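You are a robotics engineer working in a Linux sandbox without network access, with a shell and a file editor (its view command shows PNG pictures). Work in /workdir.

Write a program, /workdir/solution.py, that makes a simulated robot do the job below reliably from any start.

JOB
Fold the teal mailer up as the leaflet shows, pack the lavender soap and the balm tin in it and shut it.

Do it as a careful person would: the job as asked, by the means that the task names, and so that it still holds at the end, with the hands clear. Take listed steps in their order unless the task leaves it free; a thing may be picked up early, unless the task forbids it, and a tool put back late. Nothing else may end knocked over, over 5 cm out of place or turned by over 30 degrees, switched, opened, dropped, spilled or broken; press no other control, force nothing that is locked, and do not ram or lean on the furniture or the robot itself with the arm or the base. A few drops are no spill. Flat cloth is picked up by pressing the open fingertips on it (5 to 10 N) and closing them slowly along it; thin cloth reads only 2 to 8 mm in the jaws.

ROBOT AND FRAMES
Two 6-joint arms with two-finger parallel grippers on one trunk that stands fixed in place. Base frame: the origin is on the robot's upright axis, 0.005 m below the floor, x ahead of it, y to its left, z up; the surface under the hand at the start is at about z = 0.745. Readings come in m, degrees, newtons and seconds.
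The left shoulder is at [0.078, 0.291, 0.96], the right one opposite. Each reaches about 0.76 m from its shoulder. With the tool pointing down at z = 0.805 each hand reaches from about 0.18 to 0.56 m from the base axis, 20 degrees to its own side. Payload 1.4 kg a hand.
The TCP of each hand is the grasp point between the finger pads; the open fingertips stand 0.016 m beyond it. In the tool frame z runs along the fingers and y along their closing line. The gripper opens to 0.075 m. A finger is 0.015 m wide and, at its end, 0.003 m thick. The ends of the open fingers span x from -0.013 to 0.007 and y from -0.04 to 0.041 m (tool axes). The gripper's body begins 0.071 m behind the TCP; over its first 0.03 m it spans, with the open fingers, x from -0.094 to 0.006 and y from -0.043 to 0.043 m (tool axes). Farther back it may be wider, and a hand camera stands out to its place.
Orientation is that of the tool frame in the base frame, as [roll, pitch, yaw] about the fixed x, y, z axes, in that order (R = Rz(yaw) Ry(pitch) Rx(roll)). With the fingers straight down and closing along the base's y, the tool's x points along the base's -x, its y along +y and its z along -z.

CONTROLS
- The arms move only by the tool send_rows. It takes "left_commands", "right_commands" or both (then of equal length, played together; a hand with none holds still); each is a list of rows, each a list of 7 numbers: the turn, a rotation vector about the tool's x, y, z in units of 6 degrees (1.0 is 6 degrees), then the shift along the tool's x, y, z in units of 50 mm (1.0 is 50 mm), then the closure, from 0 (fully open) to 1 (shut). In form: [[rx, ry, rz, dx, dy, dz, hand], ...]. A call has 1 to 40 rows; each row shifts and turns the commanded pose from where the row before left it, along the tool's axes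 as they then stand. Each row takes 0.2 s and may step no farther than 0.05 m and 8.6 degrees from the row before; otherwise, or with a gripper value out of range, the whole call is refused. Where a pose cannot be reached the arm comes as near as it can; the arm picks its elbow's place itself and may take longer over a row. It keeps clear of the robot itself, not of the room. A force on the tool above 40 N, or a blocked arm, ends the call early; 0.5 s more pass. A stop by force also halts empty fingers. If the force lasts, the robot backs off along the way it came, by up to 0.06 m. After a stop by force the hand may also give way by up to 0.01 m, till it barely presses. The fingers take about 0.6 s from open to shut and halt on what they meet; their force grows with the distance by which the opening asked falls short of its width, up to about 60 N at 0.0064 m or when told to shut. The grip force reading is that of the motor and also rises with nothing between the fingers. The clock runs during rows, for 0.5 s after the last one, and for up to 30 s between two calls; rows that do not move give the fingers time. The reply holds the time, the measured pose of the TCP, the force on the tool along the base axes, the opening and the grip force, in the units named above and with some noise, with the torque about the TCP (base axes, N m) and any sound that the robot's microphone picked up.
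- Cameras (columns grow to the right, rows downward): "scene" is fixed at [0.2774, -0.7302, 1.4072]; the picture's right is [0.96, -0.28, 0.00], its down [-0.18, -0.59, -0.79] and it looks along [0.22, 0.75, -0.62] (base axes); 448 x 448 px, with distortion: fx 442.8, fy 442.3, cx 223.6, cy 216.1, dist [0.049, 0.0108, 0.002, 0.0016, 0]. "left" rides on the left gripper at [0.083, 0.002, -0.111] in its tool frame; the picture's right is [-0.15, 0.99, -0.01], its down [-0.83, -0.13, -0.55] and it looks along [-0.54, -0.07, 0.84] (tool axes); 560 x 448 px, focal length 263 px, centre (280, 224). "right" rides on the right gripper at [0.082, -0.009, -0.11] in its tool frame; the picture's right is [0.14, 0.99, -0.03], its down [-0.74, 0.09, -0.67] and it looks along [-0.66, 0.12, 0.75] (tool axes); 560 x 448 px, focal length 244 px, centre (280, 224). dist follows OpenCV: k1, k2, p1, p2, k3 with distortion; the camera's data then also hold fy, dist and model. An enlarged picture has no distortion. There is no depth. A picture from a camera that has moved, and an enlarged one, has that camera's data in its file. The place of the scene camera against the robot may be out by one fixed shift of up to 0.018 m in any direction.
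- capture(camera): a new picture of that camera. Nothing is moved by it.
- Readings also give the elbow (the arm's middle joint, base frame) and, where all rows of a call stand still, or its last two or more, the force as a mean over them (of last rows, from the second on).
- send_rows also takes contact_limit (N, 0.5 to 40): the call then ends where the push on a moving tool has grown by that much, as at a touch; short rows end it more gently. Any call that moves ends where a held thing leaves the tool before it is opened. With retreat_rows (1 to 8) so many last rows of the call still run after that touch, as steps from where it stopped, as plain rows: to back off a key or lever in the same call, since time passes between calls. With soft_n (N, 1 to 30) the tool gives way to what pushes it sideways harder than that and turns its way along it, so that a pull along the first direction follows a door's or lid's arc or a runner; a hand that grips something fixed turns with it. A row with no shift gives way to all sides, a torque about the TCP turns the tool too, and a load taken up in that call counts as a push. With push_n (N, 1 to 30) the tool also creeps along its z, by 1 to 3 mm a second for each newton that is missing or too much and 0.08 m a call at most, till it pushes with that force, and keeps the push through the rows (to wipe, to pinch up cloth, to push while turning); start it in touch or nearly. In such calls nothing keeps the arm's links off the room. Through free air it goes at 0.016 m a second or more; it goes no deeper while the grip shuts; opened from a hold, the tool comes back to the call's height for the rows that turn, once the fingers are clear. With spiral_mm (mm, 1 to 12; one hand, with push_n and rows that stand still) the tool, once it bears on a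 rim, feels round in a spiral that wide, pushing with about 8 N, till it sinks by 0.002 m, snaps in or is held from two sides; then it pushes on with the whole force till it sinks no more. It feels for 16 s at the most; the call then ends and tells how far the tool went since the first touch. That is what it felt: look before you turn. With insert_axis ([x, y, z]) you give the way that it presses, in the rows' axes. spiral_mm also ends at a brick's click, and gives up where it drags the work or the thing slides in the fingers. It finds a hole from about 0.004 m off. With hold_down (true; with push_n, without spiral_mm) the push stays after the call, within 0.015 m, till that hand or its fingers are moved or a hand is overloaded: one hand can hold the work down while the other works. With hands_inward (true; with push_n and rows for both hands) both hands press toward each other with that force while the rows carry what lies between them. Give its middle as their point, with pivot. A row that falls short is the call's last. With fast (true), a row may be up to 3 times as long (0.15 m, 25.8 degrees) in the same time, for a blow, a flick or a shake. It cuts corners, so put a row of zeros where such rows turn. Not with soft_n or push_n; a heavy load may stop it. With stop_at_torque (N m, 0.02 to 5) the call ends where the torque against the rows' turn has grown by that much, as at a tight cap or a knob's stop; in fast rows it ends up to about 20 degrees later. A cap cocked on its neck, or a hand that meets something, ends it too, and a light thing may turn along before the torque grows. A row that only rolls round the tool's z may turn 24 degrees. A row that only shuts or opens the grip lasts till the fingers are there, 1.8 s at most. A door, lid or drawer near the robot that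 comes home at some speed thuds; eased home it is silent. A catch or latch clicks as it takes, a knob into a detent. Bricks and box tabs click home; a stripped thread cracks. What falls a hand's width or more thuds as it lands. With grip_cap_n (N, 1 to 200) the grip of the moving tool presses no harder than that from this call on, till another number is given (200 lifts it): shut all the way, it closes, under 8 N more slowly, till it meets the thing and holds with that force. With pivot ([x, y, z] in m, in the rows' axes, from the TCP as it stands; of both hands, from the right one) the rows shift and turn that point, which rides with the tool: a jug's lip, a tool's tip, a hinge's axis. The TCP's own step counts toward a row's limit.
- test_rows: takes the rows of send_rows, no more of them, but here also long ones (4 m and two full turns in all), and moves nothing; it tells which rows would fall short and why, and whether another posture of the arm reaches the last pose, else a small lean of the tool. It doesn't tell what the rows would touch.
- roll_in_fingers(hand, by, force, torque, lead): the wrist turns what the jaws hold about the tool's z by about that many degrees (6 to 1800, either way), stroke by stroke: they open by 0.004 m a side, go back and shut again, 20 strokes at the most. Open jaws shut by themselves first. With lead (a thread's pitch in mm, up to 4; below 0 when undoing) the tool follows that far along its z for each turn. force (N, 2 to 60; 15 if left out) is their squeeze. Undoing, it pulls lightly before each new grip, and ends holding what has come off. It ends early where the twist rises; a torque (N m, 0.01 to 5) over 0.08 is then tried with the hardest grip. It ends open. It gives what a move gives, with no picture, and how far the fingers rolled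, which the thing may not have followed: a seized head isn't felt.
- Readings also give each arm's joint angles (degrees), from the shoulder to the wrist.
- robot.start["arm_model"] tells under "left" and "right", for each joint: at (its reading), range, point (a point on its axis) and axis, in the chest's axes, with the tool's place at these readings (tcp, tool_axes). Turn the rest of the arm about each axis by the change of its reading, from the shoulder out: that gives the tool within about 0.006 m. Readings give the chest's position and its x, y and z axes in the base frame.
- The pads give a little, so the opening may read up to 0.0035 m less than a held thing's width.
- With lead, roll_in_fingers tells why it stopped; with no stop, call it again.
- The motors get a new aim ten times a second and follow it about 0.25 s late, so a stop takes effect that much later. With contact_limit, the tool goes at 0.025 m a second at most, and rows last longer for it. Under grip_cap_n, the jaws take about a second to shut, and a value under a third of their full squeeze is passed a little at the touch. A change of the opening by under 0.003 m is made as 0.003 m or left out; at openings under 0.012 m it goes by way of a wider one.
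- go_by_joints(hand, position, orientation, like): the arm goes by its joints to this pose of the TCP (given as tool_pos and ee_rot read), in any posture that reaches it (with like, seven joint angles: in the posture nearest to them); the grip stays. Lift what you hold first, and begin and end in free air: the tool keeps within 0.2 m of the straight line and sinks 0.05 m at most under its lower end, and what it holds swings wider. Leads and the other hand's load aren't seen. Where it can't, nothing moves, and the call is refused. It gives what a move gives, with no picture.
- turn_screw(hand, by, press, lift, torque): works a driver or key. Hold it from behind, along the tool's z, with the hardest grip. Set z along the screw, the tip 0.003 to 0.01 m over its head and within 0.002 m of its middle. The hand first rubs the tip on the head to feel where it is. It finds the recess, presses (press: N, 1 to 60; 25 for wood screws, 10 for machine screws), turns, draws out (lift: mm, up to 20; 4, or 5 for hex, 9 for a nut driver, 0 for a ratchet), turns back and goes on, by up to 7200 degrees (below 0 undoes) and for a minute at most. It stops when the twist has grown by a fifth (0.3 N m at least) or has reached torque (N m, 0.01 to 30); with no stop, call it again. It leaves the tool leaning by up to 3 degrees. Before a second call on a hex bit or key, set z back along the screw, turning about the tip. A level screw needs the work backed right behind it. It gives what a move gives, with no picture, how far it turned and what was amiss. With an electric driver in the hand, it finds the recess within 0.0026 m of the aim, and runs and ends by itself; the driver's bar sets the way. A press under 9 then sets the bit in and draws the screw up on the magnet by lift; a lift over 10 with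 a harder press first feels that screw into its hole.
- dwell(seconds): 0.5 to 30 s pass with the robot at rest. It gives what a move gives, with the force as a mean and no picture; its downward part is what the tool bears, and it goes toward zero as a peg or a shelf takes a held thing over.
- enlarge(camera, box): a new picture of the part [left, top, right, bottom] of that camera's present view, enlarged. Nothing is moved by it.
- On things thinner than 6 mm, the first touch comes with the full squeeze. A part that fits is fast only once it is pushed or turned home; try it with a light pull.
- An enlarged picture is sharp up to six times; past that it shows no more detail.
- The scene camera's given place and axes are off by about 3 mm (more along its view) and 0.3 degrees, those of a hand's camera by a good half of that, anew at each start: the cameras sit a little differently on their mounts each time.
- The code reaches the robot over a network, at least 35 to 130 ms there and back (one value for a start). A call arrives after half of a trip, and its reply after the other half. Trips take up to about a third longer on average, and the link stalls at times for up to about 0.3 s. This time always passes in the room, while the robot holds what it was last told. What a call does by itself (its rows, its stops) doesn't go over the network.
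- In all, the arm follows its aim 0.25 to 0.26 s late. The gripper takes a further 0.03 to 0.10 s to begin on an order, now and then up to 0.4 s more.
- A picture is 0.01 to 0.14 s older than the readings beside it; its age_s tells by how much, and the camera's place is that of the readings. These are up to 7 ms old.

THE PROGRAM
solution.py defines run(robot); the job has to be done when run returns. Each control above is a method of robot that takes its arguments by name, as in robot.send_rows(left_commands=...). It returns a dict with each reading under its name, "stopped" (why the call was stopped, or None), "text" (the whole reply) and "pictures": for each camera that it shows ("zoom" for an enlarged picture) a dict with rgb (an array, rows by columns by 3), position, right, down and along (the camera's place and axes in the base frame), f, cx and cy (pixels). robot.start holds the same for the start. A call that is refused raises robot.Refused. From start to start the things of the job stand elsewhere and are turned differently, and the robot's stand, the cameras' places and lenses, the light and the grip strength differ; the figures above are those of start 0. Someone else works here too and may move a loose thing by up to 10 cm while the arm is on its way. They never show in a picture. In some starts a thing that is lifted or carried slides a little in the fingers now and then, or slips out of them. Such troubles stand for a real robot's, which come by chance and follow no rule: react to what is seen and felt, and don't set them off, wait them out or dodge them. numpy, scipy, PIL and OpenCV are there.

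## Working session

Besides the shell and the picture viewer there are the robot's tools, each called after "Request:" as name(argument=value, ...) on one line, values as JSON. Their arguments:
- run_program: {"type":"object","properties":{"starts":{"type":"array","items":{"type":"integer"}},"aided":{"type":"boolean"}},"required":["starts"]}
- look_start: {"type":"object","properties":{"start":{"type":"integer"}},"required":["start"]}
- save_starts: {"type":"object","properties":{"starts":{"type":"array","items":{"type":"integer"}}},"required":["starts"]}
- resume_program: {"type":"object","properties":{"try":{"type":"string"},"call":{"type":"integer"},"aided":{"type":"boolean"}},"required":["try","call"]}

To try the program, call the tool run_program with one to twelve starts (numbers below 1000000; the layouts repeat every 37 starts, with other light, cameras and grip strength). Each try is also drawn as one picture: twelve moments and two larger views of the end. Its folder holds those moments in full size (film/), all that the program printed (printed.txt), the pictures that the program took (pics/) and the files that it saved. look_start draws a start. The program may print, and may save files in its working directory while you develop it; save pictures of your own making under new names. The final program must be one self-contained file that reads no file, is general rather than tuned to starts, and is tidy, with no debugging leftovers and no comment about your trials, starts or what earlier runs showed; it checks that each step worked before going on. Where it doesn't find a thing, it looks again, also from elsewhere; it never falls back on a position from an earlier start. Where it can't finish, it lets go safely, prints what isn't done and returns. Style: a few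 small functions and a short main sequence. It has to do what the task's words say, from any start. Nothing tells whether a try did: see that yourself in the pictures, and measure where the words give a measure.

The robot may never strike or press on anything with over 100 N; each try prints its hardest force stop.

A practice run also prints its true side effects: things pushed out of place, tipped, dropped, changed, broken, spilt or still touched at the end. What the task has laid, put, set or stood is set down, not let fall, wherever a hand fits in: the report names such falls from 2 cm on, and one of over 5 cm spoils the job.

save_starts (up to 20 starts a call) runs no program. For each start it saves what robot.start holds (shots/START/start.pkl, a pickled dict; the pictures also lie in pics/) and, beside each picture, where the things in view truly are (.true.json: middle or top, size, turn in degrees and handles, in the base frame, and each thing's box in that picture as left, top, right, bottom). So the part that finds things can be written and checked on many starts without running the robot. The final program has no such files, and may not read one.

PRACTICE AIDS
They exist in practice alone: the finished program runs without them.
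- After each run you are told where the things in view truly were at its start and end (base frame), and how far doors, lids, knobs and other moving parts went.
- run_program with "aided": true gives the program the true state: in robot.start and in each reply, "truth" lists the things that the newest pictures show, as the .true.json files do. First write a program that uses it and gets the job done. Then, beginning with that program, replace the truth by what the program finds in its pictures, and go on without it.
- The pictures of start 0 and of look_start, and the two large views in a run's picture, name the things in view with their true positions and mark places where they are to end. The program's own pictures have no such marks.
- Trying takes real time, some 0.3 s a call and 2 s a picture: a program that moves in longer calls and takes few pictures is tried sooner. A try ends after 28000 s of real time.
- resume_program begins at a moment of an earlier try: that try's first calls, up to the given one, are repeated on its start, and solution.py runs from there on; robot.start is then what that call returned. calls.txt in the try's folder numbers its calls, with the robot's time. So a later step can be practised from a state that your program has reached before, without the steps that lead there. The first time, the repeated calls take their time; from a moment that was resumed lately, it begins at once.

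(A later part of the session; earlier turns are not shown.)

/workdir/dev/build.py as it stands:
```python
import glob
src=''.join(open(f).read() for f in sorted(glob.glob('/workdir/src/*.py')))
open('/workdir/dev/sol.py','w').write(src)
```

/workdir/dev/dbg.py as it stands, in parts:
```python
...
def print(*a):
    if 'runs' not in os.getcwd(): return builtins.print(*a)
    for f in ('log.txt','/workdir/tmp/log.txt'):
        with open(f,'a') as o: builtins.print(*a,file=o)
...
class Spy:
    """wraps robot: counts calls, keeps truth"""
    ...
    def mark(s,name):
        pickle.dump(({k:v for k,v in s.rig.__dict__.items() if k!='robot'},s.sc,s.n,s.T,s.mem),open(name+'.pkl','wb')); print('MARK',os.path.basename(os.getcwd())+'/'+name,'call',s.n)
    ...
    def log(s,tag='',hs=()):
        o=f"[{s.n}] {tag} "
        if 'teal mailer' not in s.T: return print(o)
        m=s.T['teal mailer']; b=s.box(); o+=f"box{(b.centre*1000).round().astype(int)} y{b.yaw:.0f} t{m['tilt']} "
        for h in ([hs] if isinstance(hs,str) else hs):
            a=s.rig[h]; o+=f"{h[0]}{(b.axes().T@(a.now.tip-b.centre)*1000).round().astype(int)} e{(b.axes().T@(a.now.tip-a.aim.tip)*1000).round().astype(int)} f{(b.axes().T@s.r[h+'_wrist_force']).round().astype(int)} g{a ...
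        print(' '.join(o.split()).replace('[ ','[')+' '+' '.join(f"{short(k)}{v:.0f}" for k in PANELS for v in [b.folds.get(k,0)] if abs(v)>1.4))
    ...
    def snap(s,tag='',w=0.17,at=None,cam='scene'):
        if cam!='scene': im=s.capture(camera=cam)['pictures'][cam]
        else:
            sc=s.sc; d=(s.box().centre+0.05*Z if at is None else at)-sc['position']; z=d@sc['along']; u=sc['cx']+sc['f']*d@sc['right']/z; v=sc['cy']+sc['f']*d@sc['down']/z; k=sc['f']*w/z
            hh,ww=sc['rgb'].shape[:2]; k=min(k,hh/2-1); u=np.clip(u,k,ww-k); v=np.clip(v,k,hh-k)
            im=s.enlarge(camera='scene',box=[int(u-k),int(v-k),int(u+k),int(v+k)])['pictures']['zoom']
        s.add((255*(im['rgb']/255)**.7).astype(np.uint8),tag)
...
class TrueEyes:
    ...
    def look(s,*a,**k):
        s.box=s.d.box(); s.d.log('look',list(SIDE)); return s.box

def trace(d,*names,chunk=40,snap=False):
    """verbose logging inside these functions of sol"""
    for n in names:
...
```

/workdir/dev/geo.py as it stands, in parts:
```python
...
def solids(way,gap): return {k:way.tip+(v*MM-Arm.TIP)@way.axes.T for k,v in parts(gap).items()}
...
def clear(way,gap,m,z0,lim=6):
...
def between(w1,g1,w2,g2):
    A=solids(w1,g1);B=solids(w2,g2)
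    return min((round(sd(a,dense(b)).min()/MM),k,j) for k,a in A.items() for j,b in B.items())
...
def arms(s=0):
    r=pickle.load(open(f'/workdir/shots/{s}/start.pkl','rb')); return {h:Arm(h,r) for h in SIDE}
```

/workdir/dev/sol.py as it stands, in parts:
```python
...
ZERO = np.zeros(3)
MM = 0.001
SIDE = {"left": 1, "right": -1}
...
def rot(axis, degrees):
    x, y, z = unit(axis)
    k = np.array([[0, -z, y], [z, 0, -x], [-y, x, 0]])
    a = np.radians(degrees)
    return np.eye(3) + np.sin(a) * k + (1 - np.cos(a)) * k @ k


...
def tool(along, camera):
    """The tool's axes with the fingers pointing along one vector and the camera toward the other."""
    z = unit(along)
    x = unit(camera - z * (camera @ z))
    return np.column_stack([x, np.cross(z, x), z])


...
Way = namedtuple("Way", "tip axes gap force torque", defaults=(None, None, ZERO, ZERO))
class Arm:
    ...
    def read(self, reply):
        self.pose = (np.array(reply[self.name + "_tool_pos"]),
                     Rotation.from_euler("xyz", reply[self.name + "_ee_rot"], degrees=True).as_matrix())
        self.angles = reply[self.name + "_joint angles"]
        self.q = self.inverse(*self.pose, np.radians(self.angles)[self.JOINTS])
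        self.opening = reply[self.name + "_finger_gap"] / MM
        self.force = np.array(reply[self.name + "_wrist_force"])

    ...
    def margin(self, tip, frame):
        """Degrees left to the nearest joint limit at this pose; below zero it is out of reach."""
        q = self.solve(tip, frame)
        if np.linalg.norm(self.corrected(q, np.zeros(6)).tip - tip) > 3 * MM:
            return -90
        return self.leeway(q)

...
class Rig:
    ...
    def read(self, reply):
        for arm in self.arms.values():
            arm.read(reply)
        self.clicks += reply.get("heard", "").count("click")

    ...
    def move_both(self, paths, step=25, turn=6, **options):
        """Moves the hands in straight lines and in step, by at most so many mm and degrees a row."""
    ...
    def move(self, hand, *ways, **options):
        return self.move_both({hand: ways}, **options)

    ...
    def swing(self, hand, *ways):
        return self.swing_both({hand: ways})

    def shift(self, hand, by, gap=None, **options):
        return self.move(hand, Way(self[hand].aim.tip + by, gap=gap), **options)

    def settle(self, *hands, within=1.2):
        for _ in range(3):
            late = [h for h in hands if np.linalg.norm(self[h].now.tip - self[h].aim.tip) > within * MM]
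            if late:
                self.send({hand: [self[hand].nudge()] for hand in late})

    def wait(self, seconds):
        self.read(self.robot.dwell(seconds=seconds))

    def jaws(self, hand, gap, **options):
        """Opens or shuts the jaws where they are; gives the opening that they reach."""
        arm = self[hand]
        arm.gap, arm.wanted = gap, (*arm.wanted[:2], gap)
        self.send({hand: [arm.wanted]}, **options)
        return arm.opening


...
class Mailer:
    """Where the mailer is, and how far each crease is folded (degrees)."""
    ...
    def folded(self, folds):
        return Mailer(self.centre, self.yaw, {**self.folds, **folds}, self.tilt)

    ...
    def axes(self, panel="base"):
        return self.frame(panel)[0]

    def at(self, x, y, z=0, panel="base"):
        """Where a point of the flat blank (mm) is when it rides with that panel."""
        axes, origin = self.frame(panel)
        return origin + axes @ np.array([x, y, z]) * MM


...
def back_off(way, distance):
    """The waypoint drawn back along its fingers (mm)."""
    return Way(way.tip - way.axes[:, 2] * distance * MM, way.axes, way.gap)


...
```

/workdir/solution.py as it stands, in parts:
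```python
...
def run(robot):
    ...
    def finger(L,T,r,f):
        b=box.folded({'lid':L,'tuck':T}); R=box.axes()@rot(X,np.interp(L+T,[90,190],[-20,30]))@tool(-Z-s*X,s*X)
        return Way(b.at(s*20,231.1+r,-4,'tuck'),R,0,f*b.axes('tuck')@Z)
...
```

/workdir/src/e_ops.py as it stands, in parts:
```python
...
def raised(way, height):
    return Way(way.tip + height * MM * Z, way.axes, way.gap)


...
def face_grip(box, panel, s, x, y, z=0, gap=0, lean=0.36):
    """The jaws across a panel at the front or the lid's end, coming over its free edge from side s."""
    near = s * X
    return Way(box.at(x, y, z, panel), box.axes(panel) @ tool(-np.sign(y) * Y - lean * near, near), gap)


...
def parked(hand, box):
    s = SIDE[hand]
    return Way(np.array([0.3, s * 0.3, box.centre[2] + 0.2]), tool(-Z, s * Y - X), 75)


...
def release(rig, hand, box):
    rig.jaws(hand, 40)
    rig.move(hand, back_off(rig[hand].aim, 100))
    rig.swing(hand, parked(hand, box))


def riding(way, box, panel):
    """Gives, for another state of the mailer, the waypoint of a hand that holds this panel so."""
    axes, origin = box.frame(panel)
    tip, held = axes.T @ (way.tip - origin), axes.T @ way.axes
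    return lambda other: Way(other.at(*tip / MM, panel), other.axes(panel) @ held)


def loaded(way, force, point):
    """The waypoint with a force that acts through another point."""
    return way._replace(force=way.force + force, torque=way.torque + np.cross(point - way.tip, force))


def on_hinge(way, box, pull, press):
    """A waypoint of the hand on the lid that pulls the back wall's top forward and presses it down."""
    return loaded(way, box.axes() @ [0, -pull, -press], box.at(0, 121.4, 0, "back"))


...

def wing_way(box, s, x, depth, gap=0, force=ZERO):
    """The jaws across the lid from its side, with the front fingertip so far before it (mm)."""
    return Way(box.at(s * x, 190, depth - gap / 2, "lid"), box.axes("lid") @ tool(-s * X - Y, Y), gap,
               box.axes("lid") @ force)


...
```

Request:
resume_program(try="072_start0", call=471, aided=true)

```text
start 0: the program crashed; ended at 817 s after 16 calls; force stops 0; side effects: gift lid is still touched; picture: runs/074_start0/film.png
truly, at the start (base frame, m): teal mailer middle [0.424, 0.087, 0.747], turned 111.0 degrees; lavender soap middle [0.304, -0.266, 0.756], turned 176.0 degrees; teal mailer inside top [0.421, 0.086, 0.748], turned 111.0 degrees; balm tin middle [0.436, 0.391, 0.754], turned -72.0 degrees; teal mailer right back ear middle [0.304, 0.159, 0.747], turned to 0.0 degrees (shut 90.0, open 0.0); teal mailer right lid wing middle [0.224, 0.119, 0.747], turned to 0.0 degrees (shut 90.0, open 0.0); teal mailer right outer wall middle [0.382, 0.201, 0.747], turned to -0.0 degrees (shut 90.0, open 0.0); teal mailer right wall top middle [0.369, 0.234, 0.747], turned to 0.0 degrees (shut 90.0, open 0.0); teal mailer back wall middle [0.341, 0.056,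 0.747], turned to -0.0 degrees (shut 90.0, open 0.0); teal mailer left lid wing middle [0.295, -0.07, 0.747], turned to 0.0 degrees (shut 90.0, open 0.0); teal mailer right inner wall middle [0.357, 0.267, 0.747], turned to 0.0 degrees (shut 90.0, open 0.0); teal mailer lid middle [0.259, 0.025, 0.747], turned to -0.0 degrees (shut 90.0, open 0.0); teal mailer tuck flap middle [0.181, -0.005, 0.747], turned to -0.0 degrees (shut 90.0, open 0.0); teal mailer left back ear middle [0.381, -0.047, 0.747], turned to 0.0 degrees (shut 90.0, open 0.0); teal mailer right front ear middle [0.468, 0.221, 0.747], turned to -0.0 degrees (shut 90.0, open 0.0); teal mailer front wall middle [0.507, 0.119, 0.747], turned to 0.0 degrees (shut 90.0, open 0.0)
truly, at the end (base frame, m): teal mailer middle [0.407, 0.001, 0.747], turned -68.0 degrees; lavender soap middle [0.411, -0.033, 0.759], turned -69.0 degrees; teal mailer inside top [0.411, 0.002, 0.748], turned -68.0 degrees; balm tin middle [0.417, 0.052, 0.757], turned 151.0 degrees; teal mailer lid middle [0.422, 0.007, 0.851], turned to 43.4 degrees (shut 90.0, open 0.0); teal mailer left lid wing middle [0.378, 0.07, 0.834], turned to 95.2 degrees (shut 90.0, open 0.0); teal mailer tuck flap middle [0.361, -0.018, 0.88], turned to 65.8 degrees (shut 90.0, open 0.0); teal mailer left wall top middle [0.375, 0.079, 0.812], turned to 88.7 degrees (shut 90.0, open 0.0); teal mailer left inner wall middle [0.376, 0.076, 0.78], turned to 90.7 degrees (shut 90.0, open 0.0); teal mailer back wall middle [0.459, 0.021, 0.78], turned to 91.2 degrees (shut 90.0, open 0.0); teal mailer left outer wall middle [0.374, 0.083, 0.78], turned to 89.6 degrees (shut 90.0, open 0.0); teal mailer right lid wing middle [0.433, -0.066, 0.835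], turned to 103.3 degrees (shut 90.0, open 0.0); teal mailer front wall middle [0.354, -0.021, 0.779], turned to 89.5 degrees (shut 90.0, open 0.0); teal mailer right wall top middle [0.439, -0.078, 0.812], turned to 84.5 degrees (shut 90.0, open 0.0); teal mailer right inner wall middle [0.437, -0.075, 0.781], turned to 94.9 degrees (shut 90.0, open 0.0); teal mailer right outer wall middle [0.44, -0.082, 0.78], turned to 89.6 degrees (shut 90.0, open 0.0)
truly, parts that move: teal mailer right back ear turns from 90 (shut) to 0 (open) degrees: 0 at the start, 0 to 0 on the way, 0 at the end; teal mailer right lid wing turns from 90 (shut) to 0 (open) degrees: 0 at the start, 0 to 103.5 on the way, 103.3 at the end; teal mailer right outer wall turns from 90 (shut) to 0 (open) degrees: -0 at the start, -0 to 89.6 on the way, 89.6 at the end; teal mailer right wall top turns from 90 (shut) to 0 (open) degrees: 0 at the start, 0 to 84.5 on the way, 84.5 at the end; teal mailer back wall turns from 90 (shut) to 0 (open) degrees: -0 at the start, -0 to 91.2 on the way, 91.2 at the end; teal mailer left lid wing turns from 90 (shut) to 0 (open) degrees: 0 at the start, 0 to 95.3 on the way, 95.2 at the end; teal mailer right inner wall turns from 90 (shut) to 0 (open) degrees: 0 at the start, 0 to 94.9 on the way, 94.9 at the end; teal mailer lid turns from 90 (shut) to 0 (open) degrees: -0 at the start, -0 to 44.1 on the way, 43.4 at the end
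Traceback (most recent call last):
  File "solution.py", line 17, in run
    d.verbose=False; rig.swing(B,parked(B,box),back_off(arc[0],120)); rig.move(B,arc[0]); d.verbose=True
                                                                      ~~~~~~~~^^^^^^^^^^
  File "/workdir/dev/sol.py", line 275, in move
    return self.move_both({hand: ways}, **options)
           ~~~~~~~~~~~~~~^^^^^^^^^^^^^^^^^^^^^^^^^
  File "/workdir/dev/sol.py", line 270, in move_both
    raise Failure(f"the {arm.name} hand cannot reach {start.tip + t * shift}")
sol.Failure: the right hand cannot reach [ 0.4 -0.1  0.9]
```

```bash
cd /workdir && sed -E 's/ (fe|be|o|t|i)[+-][0-9]+//g' tmp/log.txt
```

```text
[474] look box[413 1 747] y-70 t0 l[-79 -26 228] e[0 -1 -2] f[1 1 -1] g0.0 r[157 -14 150] e[1 -1 -2] f[-1 1 -1] g60.3 F90 B91 L23 T66 w+104 w-95
[45, 45, 48, 52, 56]
[476] . box[413 1 747] y-70 t0 l[-23 40 139] e[-3 -2 -6] f[0 1 1] g0.0 F90 B91 L23 T66 w+104 w-95
[477] . box[413 1 747] y-70 t0 l[-20 30 137] e[0 30 16] f[0 2 0] g0.0 F90 B91 L24 T66 w+103 w-95
[478] . box[410 1 747] y-69 t0 l[-21 17 127] e[-2 14 7] f[1 2 0] g0.0 F90 B91 L36 T66 w+103 w-95
[479] . box[407 1 747] y-68 t0 l[-19 10 117] e[-2 4 -3] f[2 2 0] g0.0 F90 B91 L44 T66 w+103 w-95
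```

View /workdir/tmp/sheet0.png

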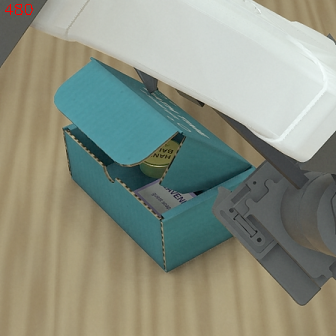

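```bash
cd /workdir && cat > tmp/m.py <<'E'
import sys; sys.path.insert(0,'/workdir/dev')
from geo import *
A=arms(); s=1
for yaw in(-90,-80,-68):
 for lean,t0,t1 in((1,20,35),(.6,20,35),(.6,35,35),(.3,25,35)):
    box=Mailer([.407,0,.747],yaw,{'back':90,'front':90,('wing',1):96,('wing',-1):96,**{(k,s):90 for k in('outer','top','inner','front ear','back ear') for s in(1,-1)}})
    def finger(L,T,r,f):
        b=box.folded({'lid':L,'tuck':T}); R=box.axes()@rot(X,np.interp(L+T,[90,190],[t0,t1]))@tool(-Z-lean*s*X,s*X)
        return Way(b.at(s*20,231.1+r,-4,'tuck'),R,0,f*b.axes('tuck')@Z)
    def top(L,h=5,f=0,y=200):
        R=box.axes()@rot(X,np.interp(L,[20,60],[-20,0]))@tool(-Z+s*X,-s*X)
        return Way(box.folded({'lid':L}).at(-s*20,y,-h,'lid'),R,0,-f*Z)
    st=[(48,50,45,0),(48,80,45,1),(48,108,40,3),(58,118,30,4),(74,104,18,2)]
    print(yaw,lean,t0,t1,[int(A['right'].margin(*finger(*a)[:2])) for a in st],int(A['right'].margin(*back_off(finger(*st[0]),80)[:2])),[int(A['left'].margin(*top(L)[:2])) for L in(23,48,90)],min(between(finger(*a),0,top(a[0]),0) for a in st))
E
python3 tmp/m.py
```

```text
-90 1 20 35 [36, 32, 31, 28, 25] 36 [24, 44, 48] (20, 'plate', 'plate')
-90 0.6 20 35 [47, 41, 40, 37, 33] 48 [24, 44, 48] (11, 'plate', 'plate')
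-90 0.6 35 35 [36, 34, 36, 35, 32] 34 [24, 44, 48] (15, 'plate', 'plate')
-90 0.3 25 35 [55, 51, 50, 48, 45] 47 [24, 44, 48] (7, 'plate', 'plate')
-80 1 20 35 [40, 34, 34, 31, 27] 42 [40, 48, 52] (21, 'plate', 'plate')
-80 0.6 20 35 [47, 41, 39, 36, 32] 49 [40, 48, 52] (13, 'plate', 'plate')
-80 0.6 35 35 [33, 32, 34, 34, 30] 32 [40, 48, 52] (16, 'plate', 'plate')
-80 0.3 25 35 [51, 46, 46, 43, 40] 49 [40, 48, 52] (6, 'plate', 'plate')
-68 1 20 35 [33, 33, 32, 32, 32] 19 [44, 56, 47] (20, 'plate', 'plate')
-68 0.6 20 35 [40, 39, 38, 38, 34] 33 [44, 56, 47] (13, 'plate', 'plate')
-68 0.6 35 35 [34, 33, 36, 36, 32] 33 [44, 56, 47] (16, 'plate', 'plate')
-68 0.3 25 35 [46, 44, 43, 41, 37] 45 [44, 56, 47] (5, 'plate', 'plate')
```

```bash
cd /workdir && sed -i "s/\[90,190\],\[-20,30\]/[90,190],[22,35]/; s/b.at(s\*20/b.at(s*28/; s/at(-s\*20/at(-s*28/" solution.py
```

```text
(no output)
```

Request:
resume_program(try="072_start0", call=471, aided=true)

```text
start 0: the program ran to its end; ended at 843 s after 38 calls; force stops 0; side effects: none; picture: runs/075_start0/film.png
truly, at the start (base frame, m): teal mailer middle [0.424, 0.087, 0.747], turned 111.0 degrees; lavender soap middle [0.304, -0.266, 0.756], turned 176.0 degrees; teal mailer inside top [0.421, 0.086, 0.748], turned 111.0 degrees; balm tin middle [0.436, 0.391, 0.754], turned -72.0 degrees; teal mailer right back ear middle [0.304, 0.159, 0.747], turned to 0.0 degrees (shut 90.0, open 0.0); teal mailer right lid wing middle [0.224, 0.119, 0.747], turned to 0.0 degrees (shut 90.0, open 0.0); teal mailer right outer wall middle [0.382, 0.201, 0.747], turned to -0.0 degrees (shut 90.0, open 0.0); teal mailer right wall top middle [0.369, 0.234, 0.747], turned to 0.0 degrees (shut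 90.0, open 0.0); teal mailer back wall middle [0.341, 0.056, 0.747], turned to -0.0 degrees (shut 90.0, open 0.0); teal mailer left lid wing middle [0.295, -0.07, 0.747], turned to 0.0 degrees (shut 90.0, open 0.0); teal mailer right inner wall middle [0.357, 0.267, 0.747], turned to 0.0 degrees (shut 90.0, open 0.0); teal mailer lid middle [0.259, 0.025, 0.747], turned to -0.0 degrees (shut 90.0, open 0.0); teal mailer tuck flap middle [0.181, -0.005, 0.747], turned to -0.0 degrees (shut 90.0, open 0.0); teal mailer left back ear middle [0.381, -0.047, 0.747], turned to 0.0 degrees (shut 90.0, open 0.0); teal mailer right front ear middle [0.468, 0.221, 0.747], turned to -0.0 degrees (shut 90.0, open 0.0); teal mailer front wall middle [0.507, 0.119, 0.747], turned to 0.0 degrees (shut 90.0, open 0.0)
truly, at the end (base frame, m): teal mailer middle [0.414, 0.006, 0.747], turned -53.0 degrees; lavender soap middle [0.421, -0.03, 0.759], turned -58.0 degrees; balm tin middle [0.411, 0.059, 0.757], turned 165.0 degrees; teal mailer lid middle [0.415, 0.007, 0.824], turned to 76.1 degrees (shut 90.0, open 0.0); teal mailer left wall top middle [0.363, 0.074, 0.812], turned to 88.7 degrees (shut 90.0, open 0.0); teal mailer left lid wing middle [0.366, 0.063, 0.801], turned to 95.1 degrees (shut 90.0, open 0.0); teal mailer tuck flap middle [0.372, -0.026, 0.807], turned to 100.7 degrees (shut 90.0, open 0.0); teal mailer left outer wall middle [0.361, 0.076, 0.78], turned to 89.6 degrees (shut 90.0, open 0.0); teal mailer front wall middle [0.369, -0.029, 0.779], turned to 89.5 degrees (shut 90.0, open 0.0); teal mailer back wall middle [0.459, 0.039, 0.78], turned to 91.2 degrees (shut 90.0, open 0.0); teal mailer right lid wing middle [0.454, -0.053, 0.801], turned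 to 104.2 degrees (shut 90.0, open 0.0); teal mailer right wall top middle [0.465, -0.062, 0.812], turned to 84.5 degrees (shut 90.0, open 0.0); teal mailer right inner wall middle [0.463, -0.059, 0.781], turned to 94.9 degrees (shut 90.0, open 0.0); teal mailer right front ear middle [0.44, -0.081, 0.778], turned to 89.5 degrees (shut 90.0, open 0.0); teal mailer right outer wall middle [0.467, -0.065, 0.78], turned to 89.6 degrees (shut 90.0, open 0.0); leaflet middle [0.759, -0.21, 0.878], turned -90.0 degrees
truly, parts that move: teal mailer right back ear turns from 90 (shut) to 0 (open) degrees: 0 at the start, 0 to 0 on the way, 0 at the end; teal mailer right lid wing turns from 90 (shut) to 0 (open) degrees: 0 at the start, 0 to 104.2 on the way, 104.2 at the end; teal mailer right outer wall turns from 90 (shut) to 0 (open) degrees: -0 at the start, -0 to 89.6 on the way, 89.6 at the end; teal mailer right wall top turns from 90 (shut) to 0 (open) degrees: 0 at the start, 0 to 84.5 on the way, 84.5 at the end; teal mailer back wall turns from 90 (shut) to 0 (open) degrees: -0 at the start, -0 to 91.2 on the way, 91.2 at the end; teal mailer left lid wing turns from 90 (shut) to 0 (open) degrees: 0 at the start, 0 to 95.3 on the way, 95.1 at the end; teal mailer right inner wall turns from 90 (shut) to 0 (open) degrees: 0 at the start, 0 to 94.9 on the way, 94.9 at the end; teal mailer lid turns from 90 (shut) to 0 (open) degrees: -0 at the start, -0 to 76.2 on the way, 76.1 at the end
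```

```bash
cd /workdir && sed -E 's/ (fe|be|o|t|i)[+-][0-9]+//g' tmp/log.txt
```

```text
[474] look box[413 1 747] y-70 t0 l[-79 -26 228] e[0 -1 -2] f[1 1 -1] g0.0 r[157 -14 150] e[1 -1 -2] f[-1 1 -1] g60.3 F90 B91 L23 T66 w+104 w-95
[44, 45, 48, 51, 56]
[476] . box[413 1 747] y-70 t0 l[-31 39 139] e[-3 -3 -6] f[0 1 1] g0.0 F90 B91 L23 T66 w+104 w-95
[477] . box[413 1 747] y-70 t0 l[-29 30 136] e[-1 30 16] f[0 2 0] g0.0 F90 B91 L24 T66 w+103 w-95
[478] . box[411 1 747] y-69 t0 l[-29 15 127] e[-2 13 7] f[1 2 0] g0.0 F90 B91 L37 T66 w+103 w-95
[479] . box[408 1 747] y-68 t0 l[-28 10 118] e[-2 4 -3] f[2 2 0] g0.0 F90 B91 L44 T66 w+103 w-95
[491] . box[408 1 747] y-68 t0 l[-29 10 117] e[-2 24 26] f[2 2 0] g0.0 r[28 -66 122] e[0 -15 46] f[1 0 3] g0.0 F90 B91 L45 T78 w+103 w-95
[492] . box[408 1 747] y-68 t0 l[-29 10 116] e[-2 23 26] f[1 2 1] g0.0 r[31 -53 102] e[3 -2 26] f[0 -2 2] g0.0 F90 B91 L45 T105 w+103 w-95
[493] . box[417 4 747] y-60 t0 l[-28 6 115] e[3 24 25] f[1 3 2] g0.0 r[29 -43 100] e[11 20 24] f[-1 -2 1] g0.0 F90 B91 L48 T115 w+103 w-95
[494] . box[421 6 747] y-55 t0 l[-29 -4 105] e[3 17 14] f[1 3 3] g0.0 r[23 -51 94] e[11 18 18] f[-1 -1 1] g0.0 F90 B91 L59 T106 w+103 w-95
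[495] . box[420 7 747] y-55 t0 l[-27 -12 93] e[4 8 3] f[0 1 4] g0.0 r[22 -58 82] e[8 12 6] f[1 0 0] g0.0 F90 B91 L70 T104 w+103 w-95
MARK 075_start0/a call 496
[497] . box[420 6 747] y-55 t0 r[39 -113 123] e[-29 21 -33] f[0 0 -1] g0.0 F90 B91 L70 T104 w+103 w-95
[498] . box[420 6 747] y-55 t0 r[69 -134 155] e[1 1 -1] f[-1 0 -2] g0.0 F90 B91 L70 T104 w+103 w-95
[498] look box[420 6 747] y-55 t0 l[-28 -12 92] e[4 8 2] f[0 1 3] g0.0 r[69 -134 155] e[1 1 -1] f[-1 0 -2] g0.0 F90 B91 L70 T104 w+103 w-95
[499] . box[414 6 747] y-53 t0 l[-25 -11 85] e[0 7 17] f[0 1 4] g0.0 F90 B91 L76 T101 w+103 w-95
[500] . box[414 6 747] y-53 t0 l[-13 -7 84] e[12 11 16] f[0 3 6] g0.0 F90 B91 L76 T101 w+103 w-95
[501] . box[414 6 747] y-53 t0 l[-10 -6 83] e[15 12 15] f[0 2 7] g0.0 F90 B91 L76 T101 w+104 w-95
[503] . box[414 6 747] y-53 t0 l[-14 0 78] e[11 18 10] f[1 3 15] g0.0 F90 B91 L76 T101 w+104 w-95
MARK 075_start0/d call 504
[505] . box[414 6 747] y-53 t0 l[-28 -12 89] e[-3 7 -44] f[-1 0 -2] g0.0 F90 B91 L76 T101 w+104 w-95
[506] . box[414 6 747] y-53 t0 l[-27 -12 121] e[-2 7 -12] f[-1 1 -1] g0.0 F90 B91 L76 T101 w+104 w-95
[507] . box[414 6 747] y-53 t0 l[-28 -12 129] e[-3 7 -5] f[-1 0 -1] g0.0 F90 B91 L76 T101 w+104 w-95
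[508] end box[414 6 747] y-53 t0 F90 B91 L76 T101 w+104 w-95
```

View /workdir/tmp/sheet0.png

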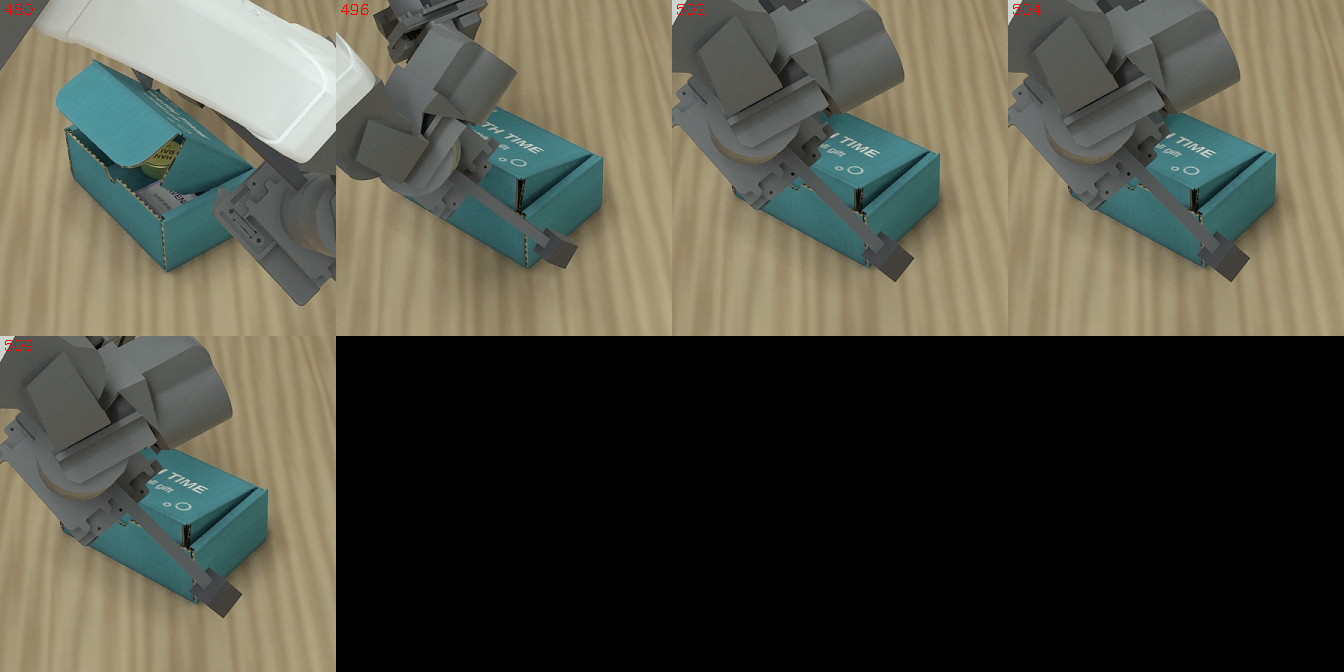

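```bash
cd /workdir
cat > tmp/m.py <<'E'
import sys; sys.path.insert(0,'/workdir/dev')
from geo import *
A=arms(); s=1
for yaw in(-90,-80):
 for lean,t0,t1,la,xa,xb,ya in((1,22,35,1,28,28,200),(1,35,45,1,5,10,195),(1,40,50,1.2,5,10,195),(1,45,55,1.2,0,0,190),(.7,45,55,1.2,0,0,190)):
    box=Mailer([.41,0,.747],yaw,{'back':90,'front':90,('wing',1):96,('wing',-1):96,**{(k,s):90 for k in('outer','top','inner','front ear','back ear') for s in(1,-1)}})
    def finger(L,T,r,f):
        b=box.folded({'lid':L,'tuck':T}); R=box.axes()@rot(X,np.interp(L+T,[90,190],[t0,t1]))@tool(-Z-lean*s*X,s*X)
        return Way(b.at(s*xb,231.1+r,-4,'tuck'),R,0,f*b.axes('tuck')@Z)
    def top(L,h=5,f=0,y=ya):
        R=box.axes()@rot(X,np.interp(L,[20,60],[-20,-10]))@tool(-Z+la*s*X,-s*X)
        return Way(box.folded({'lid':L}).at(-s*xa,y,-h,'lid'),R,0,-f*Z)
    st=[(48,50,45,0),(48,80,45,1),(48,108,40,3),(58,114,30,4),(70,106,22,2)]
    print(yaw,lean,t0,t1,[int(A['right'].margin(*finger(*a)[:2])) for a in st],int(A['right'].margin(*back_off(finger(*st[0]),80)[:2])),[int(A['left'].margin(*top(L)[:2])) for L in(23,48,90)],min(between(finger(*a),0,top(a[0]),0) for a in st),clear(finger(*st[-1]),0,box.folded({'lid':70,'tuck':106}),.747),clear(top(90),0,box.folded({'lid':90,'tuck':90}),.747), solids(finger(*st[0]),0)['cam'].mean(0)*1000)
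E
python3 tmp/m.py
```

```text
-90 1 22 35 [34, 30, 30, 28, 25] 34 [21, 40, 42] (41, 'plate', 'plate') ['f1:tuck 0', 'f-1:tuck -1', 'F-1:tuck 5'] ['f1:lid -1', 'f-1:lid -0'] [ 326.6 -189.2  914.2]
-90 1 35 45 [27, 24, 25, 23, 21] 22 [23, 41, 43] (34, 'f-1', 'f-1') ['f1:tuck -0', 'f-1:tuck -1'] ['f1:lid -1', 'f-1:lid -1'] [ 320.  -171.2  910.5]
-90 1 40 50 [24, 21, 22, 21, 19] 17 [31, 36, 38] (32, 'f-1', 'f-1') ['f1:tuck -0', 'f-1:tuck -1'] ['f1:lid -1', 'f-1:lid -1'] [ 317.7 -171.2  908.7]
-90 1 45 55 [22, 20, 21, 20, 19] 14 [32, 37, 38] (30, 'f-1', 'f-1') ['f1:tuck -1', 'f-1:tuck -1'] ['f1:lid -1', 'f-1:lid -0'] [ 315.5 -161.2  906.7]
-90 0.7 45 55 [29, 26, 26, 25, 24] 22 [32, 37, 38] (31, 'f-1', 'f-1') ['f1:tuck 0', 'f-1:tuck -1'] ['f1:lid -1', 'f-1:lid -0'] [ 295.8 -152.9  925.8]
-80 1 22 35 [38, 33, 33, 31, 28] 40 [39, 44, 46] (38, 'plate', 'plate') ['f1:tuck 0', 'f-1:tuck -1', 'F-1:tuck 5'] ['f1:lid -1', 'f-1:lid -0'] [ 360.7 -200.8  914.2]
-80 1 35 45 [28, 25, 25, 24, 21] 25 [40, 44, 47] (34, 'f-1', 'f-1') ['f1:tuck -0', 'f-1:tuck -1'] ['f1:lid -1', 'f-1:lid -1'] [ 351.1 -184.2  910.5]
-80 1 40 50 [24, 21, 22, 21, 19] 20 [36, 41, 44] (32, 'f-1', 'f-1') ['f1:tuck -0', 'f-1:tuck -1'] ['f1:lid -1', 'f-1:lid -1'] [ 348.8 -184.7  908.7]
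-80 1 45 55 [21, 19, 20, 19, 17] 15 [36, 41, 44] (30, 'f-1', 'f-1') ['f1:tuck -1', 'f-1:tuck -1'] ['f1:lid -1', 'f-1:lid -0'] [ 345.  -175.2  906.7]
-80 0.7 45 55 [25, 22, 23, 21, 20] 19 [36, 41, 44] (31, 'f-1', 'f-1') ['f1:tuck 0', 'f-1:tuck -1'] ['f1:lid -1', 'f-1:lid -0'] [ 324.1 -170.4  925.8]
```

```bash
cd /workdir && python3 - <<'E'
s=open('src/e_ops.py').read()
i=s.index('def wing_way')
s=s[:i]+'''def leave_ridges(rig, box):
    for hand in SIDE:
        rig.jaws(hand, 30)
        rig.shift(hand, box.axes() @ [0, -25, 75] * MM)
        rig.swing(hand, parked(hand, box))


def grasp(box, place, yaw, gap=75):
    """The jaws round a thing that lies there, the hand leaning toward that heading."""
    return Way(np.r_[place[:2], box.centre[2] + 6 * MM], rot(Z, yaw) @ rot(Y, 30) @ tool(-Z, X), gap)


def pack(rig, eyes, name, s):
    thing = eyes.find(name)
    box = eyes.box
    turns = range(0, 360, 180 if name == "soap" else 15)
    hand, way = max(((hand, grasp(box, thing.centre, thing.yaw + turn)) for hand in SIDE for turn in turns),
                    key=lambda option: rig[option[0]].margin(*option[1][:2]))
    rig.swing(hand, raised(way, 90))
    rig.move(hand, raised(way, 30))
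    rig.settle(hand)
    rig.move(hand, way, step=8)
    width = rig.jaws(hand, 0, grip_cap_n=25)
    rig.move(hand, raised(way, 100)._replace(gap=0))
    way = raised(grasp(box, box.at(s * 30, 0), box.yaw - 90, 0), 3)
    rig.swing(hand, way._replace(tip=box.at(-SIDE[hand] * 170, -35, 110)))
    rig.move(hand, Way(box.at(s * 28, -35, 110)), Way(box.at(s * 28, 0, 80)))
    rig.settle(hand)
    rig.move(hand, raised(way, 10), step=10)
    rig.move(hand, way, step=3)
    rig.jaws(hand, width + 7)
    rig.move(hand, Way(box.at(s * 28, -8, 75)), Way(box.at(s * 28, -35, 110)), Way(box.at(-SIDE[hand] * 170, -35, 110)))
    rig.swing(hand, parked(hand, box))
    eyes.look(box)


def wing_way(box, s, x, depth, gap=0, force=ZERO):
    """The jaws across the lid from its side, with the front fingertip so far before it (mm)."""
    return Way(box.at(s * x, 190, depth - gap / 2, "lid"), box.axes("lid") @ tool(-s * X - Y, Y), gap,
               box.axes("lid") @ force)


def pinch_wing(rig, box, hand):
    """Sweeps a wing in, and pinches it flat on the lid so that it stays folded."""
    s = -SIDE[hand]
    arc = [wing_way(box, s, *(77 * X + rot(Y, -a) @ [46, 0, -4])[::2], 0, 3.3 * np.clip(a / 15, 0, 1) * rot(Y, -s * a) @ Z)
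           for a in range(-15, 136, 15)]
    rig.swing(hand, back_off(arc[0], 60))
    rig.move(hand, *arc, step=8)
    rig.move(hand, wing_way(box, s, 120, 36), wing_way(box, s, 120, 36, 44))
    rig.move(hand, wing_way(box, s, 80, 36, 44, -s * X), wing_way(box, s, 52, 36, 44, -s * X), step=8)
    rig.move(hand, *[wing_way(box, s, 52, gap - 3, gap) for gap in range(40, 7, -4)], grip_cap_n=60)
    rig.jaws(hand, 0)


def leave_wing(rig, box, hand):
    s = -SIDE[hand]
    clear = wing_way(box, s, 115, 55, 60)
    rig.move(hand, *[wing_way(box, s, 48 + gap / 3, gap - 5, gap) for gap in range(12, 61, 6)], clear, step=10)
    rig.move(hand, back_off(clear, 60))


def turn_by_lid(rig, eyes, hand, yaw, lid):
    """Turns the box with the hand that holds its lid, and then holds it down."""
    goal = Mailer([0.395, 0, eyes.box.centre[2]], yaw, {**eyes.box.folds, "lid": lid})
    rig.move(hand, rig[hand].now, riding(rig[hand].now, eyes.box, "lid")(goal), step=8, turn=3)
    box = eyes.look(goal)
    rig.move(hand, on_hinge(rig[hand].now, box, 0, 8))
    return box


def tuck_push(box, s, tilt, lid, tuck, reach, force):
    """A fingertip from side s on the tuck's outer face, so far from its crease (mm)."""
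    bent = box.folded({"lid": lid, "tuck": tuck})
    return Way(bent.at(0, 231.1 + reach, -4, "tuck"), box.axes() @ rot(X, tilt) @ tool(-Z - s * X, s * X), 0,
               force * bent.axes("tuck") @ Z)


def fold_flaps(rig, eyes):
    """Folds the lid's wings and its tuck."""
    way = face_grip(eyes.box, "lid", -1, -48, 212, 0, 45, 0.9)
    rig.swing("left", back_off(way, 110))
    rig.move("left", way, step=15)
    rig.jaws("left", 0, grip_cap_n=50)
    eyes.look(eyes.box)
    box = turn_by_lid(rig, eyes, "left", -80, 4)
    pinch_wing(rig, box, "right")
    rig.move("left", rig["left"].now)
    release(rig, "left", box)
    eyes.look(box)
    box = turn_by_lid(rig, eyes, "right", -93, 4)
    pinch_wing(rig, box, "left")
    leave_wing(rig, box, "left")
    rig.swing("left", parked("left", box))
    box = turn_by_lid(rig, eyes, "right", -80, 25)
    hold, lid = on_hinge(rig["right"].aim, box, 0, 8), box.folds["lid"]
    arc = [tuck_push(box, -1, np.interp(a, [60, 160], [-15, 30]), lid, a, 49, force)
           for a, force in [(a, 4.5 * (a > 0)) for a in range(-15, 121, 15)] + [(100, 1), (75, 0), (45, 0)]]
    rig.swing("left", back_off(arc[0], 80))
    rig.move("left", arc[0])
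    rig.move_both({"left": arc, "right": [loaded(hold, -way.force, way.tip) for way in arc]}, step=8)
    rig.move("left", back_off(arc[-1], 90))
    rig.move("right", rig["right"].now)
    leave_wing(rig, eyes.look(box), "right")
    rig.swing("right", parked("right", box))
    eyes.look(box)


def lid_push(box, angle, height=5, force=0):
    axes = box.axes() @ rot(X, np.interp(angle, [20, 60], [-20, -10])) @ tool(1.2 * X - Z, -X)
    return Way(box.folded({"lid": angle}).at(0, 195, -height, "lid"), axes, 0, -force * Z)


def shut_lid(rig, eyes):
    box = eyes.box
    lid = box.folds["lid"]
    rig.swing("left", back_off(lid_push(box, lid, 20), 110))
    rig.move("left", lid_push(box, lid, 20))
    rig.move("left", lid_push(box, lid), lid_push(box, 38, 5, 1), lid_push(box, 50, 5, 2), step=6)
    stages = [(48, 50, 45, 0), (48, 66, 45, 0), (48, 80, 45, 1), (48, 95, 42, 2), (48, 108, 40, 3), (52, 115, 36, 3.5),
              (58, 115, 30, 3.5), (64, 112, 26, 3.5), (70, 106, 22, 2), (74, 102, 18, 1)]
    arc = [tuck_push(box, 1, 40, *stage) for stage in stages]
    rig.swing("right", back_off(arc[0], 110))
    rig.move("right", arc[0])
    rig.move_both({"right": arc, "left": [lid_push(box, stage[0] + 2, 5, 2.5) for stage in stages]}, step=6)
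    rig.move("right", back_off(arc[-1], 110))
    rig.swing("right", parked("right", box))
    box = eyes.look(box)
    rig.move("left", *[lid_push(box, angle, 5, 4) for angle in (80, 85, 90)],
             *[lid_push(box, 90, 5, force) for force in (6, 9, 12, 12, 12, 12, 6, 0)], lid_push(box, 90, 25), step=5)
    rig.move("left", back_off(lid_push(box, 90, 25), 110))
    rig.swing("left", parked("left", box))
    eyes.look(box)
'''
open('src/e_ops.py','w').write(s)
s=open('dev/dbg.py').read()
s=s.replace("""        s.box=s.d.box(); s.d.log('look',list(SIDE)); return s.box
""","""        s.box=s.d.box(); s.d.log('look',list(SIDE)); return s.box
    def find(s,name):
        s.d.capture(camera='scene'); t=s.d.T[{'soap':'lavender soap','tin':'balm tin'}[name]]; return namedtuple('Thing','centre yaw')(np.array(t['centre']),t['yaw'])
""")
open('dev/dbg.py','w').write(s)
E
python3 dev/build.py; cat > solution.py <<'E'
import sys; sys.path.insert(0,'/workdir/dev')
from dbg import *
def run(robot):
    d=Spy(robot,'062_start0/a'); rig=d.rig; eyes=TrueEyes(d); box=eyes.look()
    rig.move_both({h:[rig[h].aim] for h in SIDE})
    leave_ridges(rig,box); eyes.look()
    def things():
        d.capture(camera='scene'); b=d.box()
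        for n in('lavender soap','balm tin'): print(n,b.axes().T@(d.T[n]['centre']-b.centre)*1000,d.T[n]['yaw']-b.yaw,d.T[n]['size'])
    trace(d,'pack','shut_lid',snap=True)
    sol.pack(rig,eyes,'tin',-1); things(); sol.pack(rig,eyes,'soap',1); things(); d.mark('a')
    fold_flaps(rig,eyes); things(); d.mark('b'); d.snap()
    sol.shut_lid(rig,eyes); rig.wait(20); d.log('end')
E
```

```text
(no output)
```

Request:
resume_program(try="062_start0", call=284, aided=true)

```text
start 0: the program ran to its end; ended at 762 s after 108 calls; force stops 0; side effects: gift hangs over the edge; picture: runs/076_start0/film.png
truly, at the start (base frame, m): teal mailer middle [0.424, 0.087, 0.747], turned 111.0 degrees; lavender soap middle [0.304, -0.266, 0.756], turned 176.0 degrees; teal mailer inside top [0.421, 0.086, 0.748], turned 111.0 degrees; balm tin middle [0.436, 0.391, 0.754], turned -72.0 degrees; teal mailer right back ear middle [0.304, 0.159, 0.747], turned to 0.0 degrees (shut 90.0, open 0.0); teal mailer right lid wing middle [0.224, 0.119, 0.747], turned to 0.0 degrees (shut 90.0, open 0.0); teal mailer right outer wall middle [0.382, 0.201, 0.747], turned to -0.0 degrees (shut 90.0, open 0.0); teal mailer right wall top middle [0.369, 0.234, 0.747], turned to 0.0 degrees (shut 90.0, open 0.0); teal mailer back wall middle [0.341, 0.056, 0.747], turned to -0.0 degrees (shut 90.0, open 0.0); teal mailer left lid wing middle [0.295, -0.07, 0.747], turned to 0.0 degrees (shut 90.0, open 0.0); teal mailer right inner wall middle [0.357, 0.267, 0.747], turned to 0.0 degrees (shut 90.0, open 0.0); teal mailer lid middle [0.259, 0.025, 0.747], turned to -0.0 degrees (shut 90.0, open 0.0); teal mailer tuck flap middle [0.181, -0.005, 0.747],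 turned to -0.0 degrees (shut 90.0, open 0.0); teal mailer left back ear middle [0.381, -0.047, 0.747], turned to 0.0 degrees (shut 90.0, open 0.0); teal mailer right front ear middle [0.468, 0.221, 0.747], turned to -0.0 degrees (shut 90.0, open 0.0); teal mailer front wall middle [0.507, 0.119, 0.747], turned to 0.0 degrees (shut 90.0, open 0.0)
truly, at the end (base frame, m): teal mailer middle [0.256, -0.032, 0.747], turned -60.0 degrees; lavender soap middle [0.263, -0.062, 0.759], turned -147.0 degrees; teal mailer inside top [0.259, -0.03, 0.748], turned -60.0 degrees; balm tin middle [0.239, 0.001, 0.757], turned -4.0 degrees; teal mailer right lid wing middle [0.314, -0.081, 0.864], turned to 102.9 degrees (shut 90.0, open 0.0); teal mailer right wall top middle [0.299, -0.105, 0.812], turned to 85.8 degrees (shut 90.0, open 0.0); teal mailer right outer wall middle [0.301, -0.108, 0.78], turned to 89.6 degrees (shut 90.0, open 0.0); teal mailer right inner wall middle [0.297, -0.102, 0.78], turned to 93.6 degrees (shut 90.0, open 0.0); teal mailer left lid wing middle [0.239, 0.046, 0.864], turned to 93.5 degrees (shut 90.0, open 0.0); teal mailer tuck flap middle [0.271, -0.023, 0.937], turned to 48.6 degrees (shut 90.0, open 0.0); teal mailer lid middle [0.298, -0.007, 0.866], turned to 5.9 degrees (shut 90.0, open 0.0); teal mailer left wall top middle [0.212, 0.042, 0.812], turned to 88.7 degrees (shut 90.0, open 0.0); teal mailer front wall middle [0.207, -0.061, 0.779], turned to 89.5 degrees (shut 90.0, open 0.0); teal mailer left outer wall middle [0.211, 0.044, 0.78], turned to 89.6 degrees (shut 90.0, open 0.0); teal mailer left inner wall middle [0.214, 0.038, 0.78], turned to 90.7 degrees (shut 90.0, open 0.0); teal mailer back wall middle [0.304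, -0.004, 0.78], turned to 91.1 degrees (shut 90.0, open 0.0)
truly, parts that move: teal mailer right back ear turns from 90 (shut) to 0 (open) degrees: 0 at the start, 0 to 0 on the way, 0 at the end; teal mailer right lid wing turns from 90 (shut) to 0 (open) degrees: 0 at the start, 0 to 172 on the way, 102.9 at the end; teal mailer right outer wall turns from 90 (shut) to 0 (open) degrees: -0 at the start, -0 to 89.6 on the way, 89.6 at the end; teal mailer right wall top turns from 90 (shut) to 0 (open) degrees: 0 at the start, 0 to 86 on the way, 85.8 at the end; teal mailer back wall turns from 90 (shut) to 0 (open) degrees: -0 at the start, -0 to 91.2 on the way, 91.1 at the end; teal mailer left lid wing turns from 90 (shut) to 0 (open) degrees: 0 at the start, 0 to 172 on the way, 93.5 at the end; teal mailer right inner wall turns from 90 (shut) to 0 (open) degrees: 0 at the start, 0 to 93.6 on the way, 93.6 at the end; teal mailer lid turns from 90 (shut) to 0 (open) degrees: -0 at the start, -3.5 to 22.9 on the way, 5.9 at the end
```

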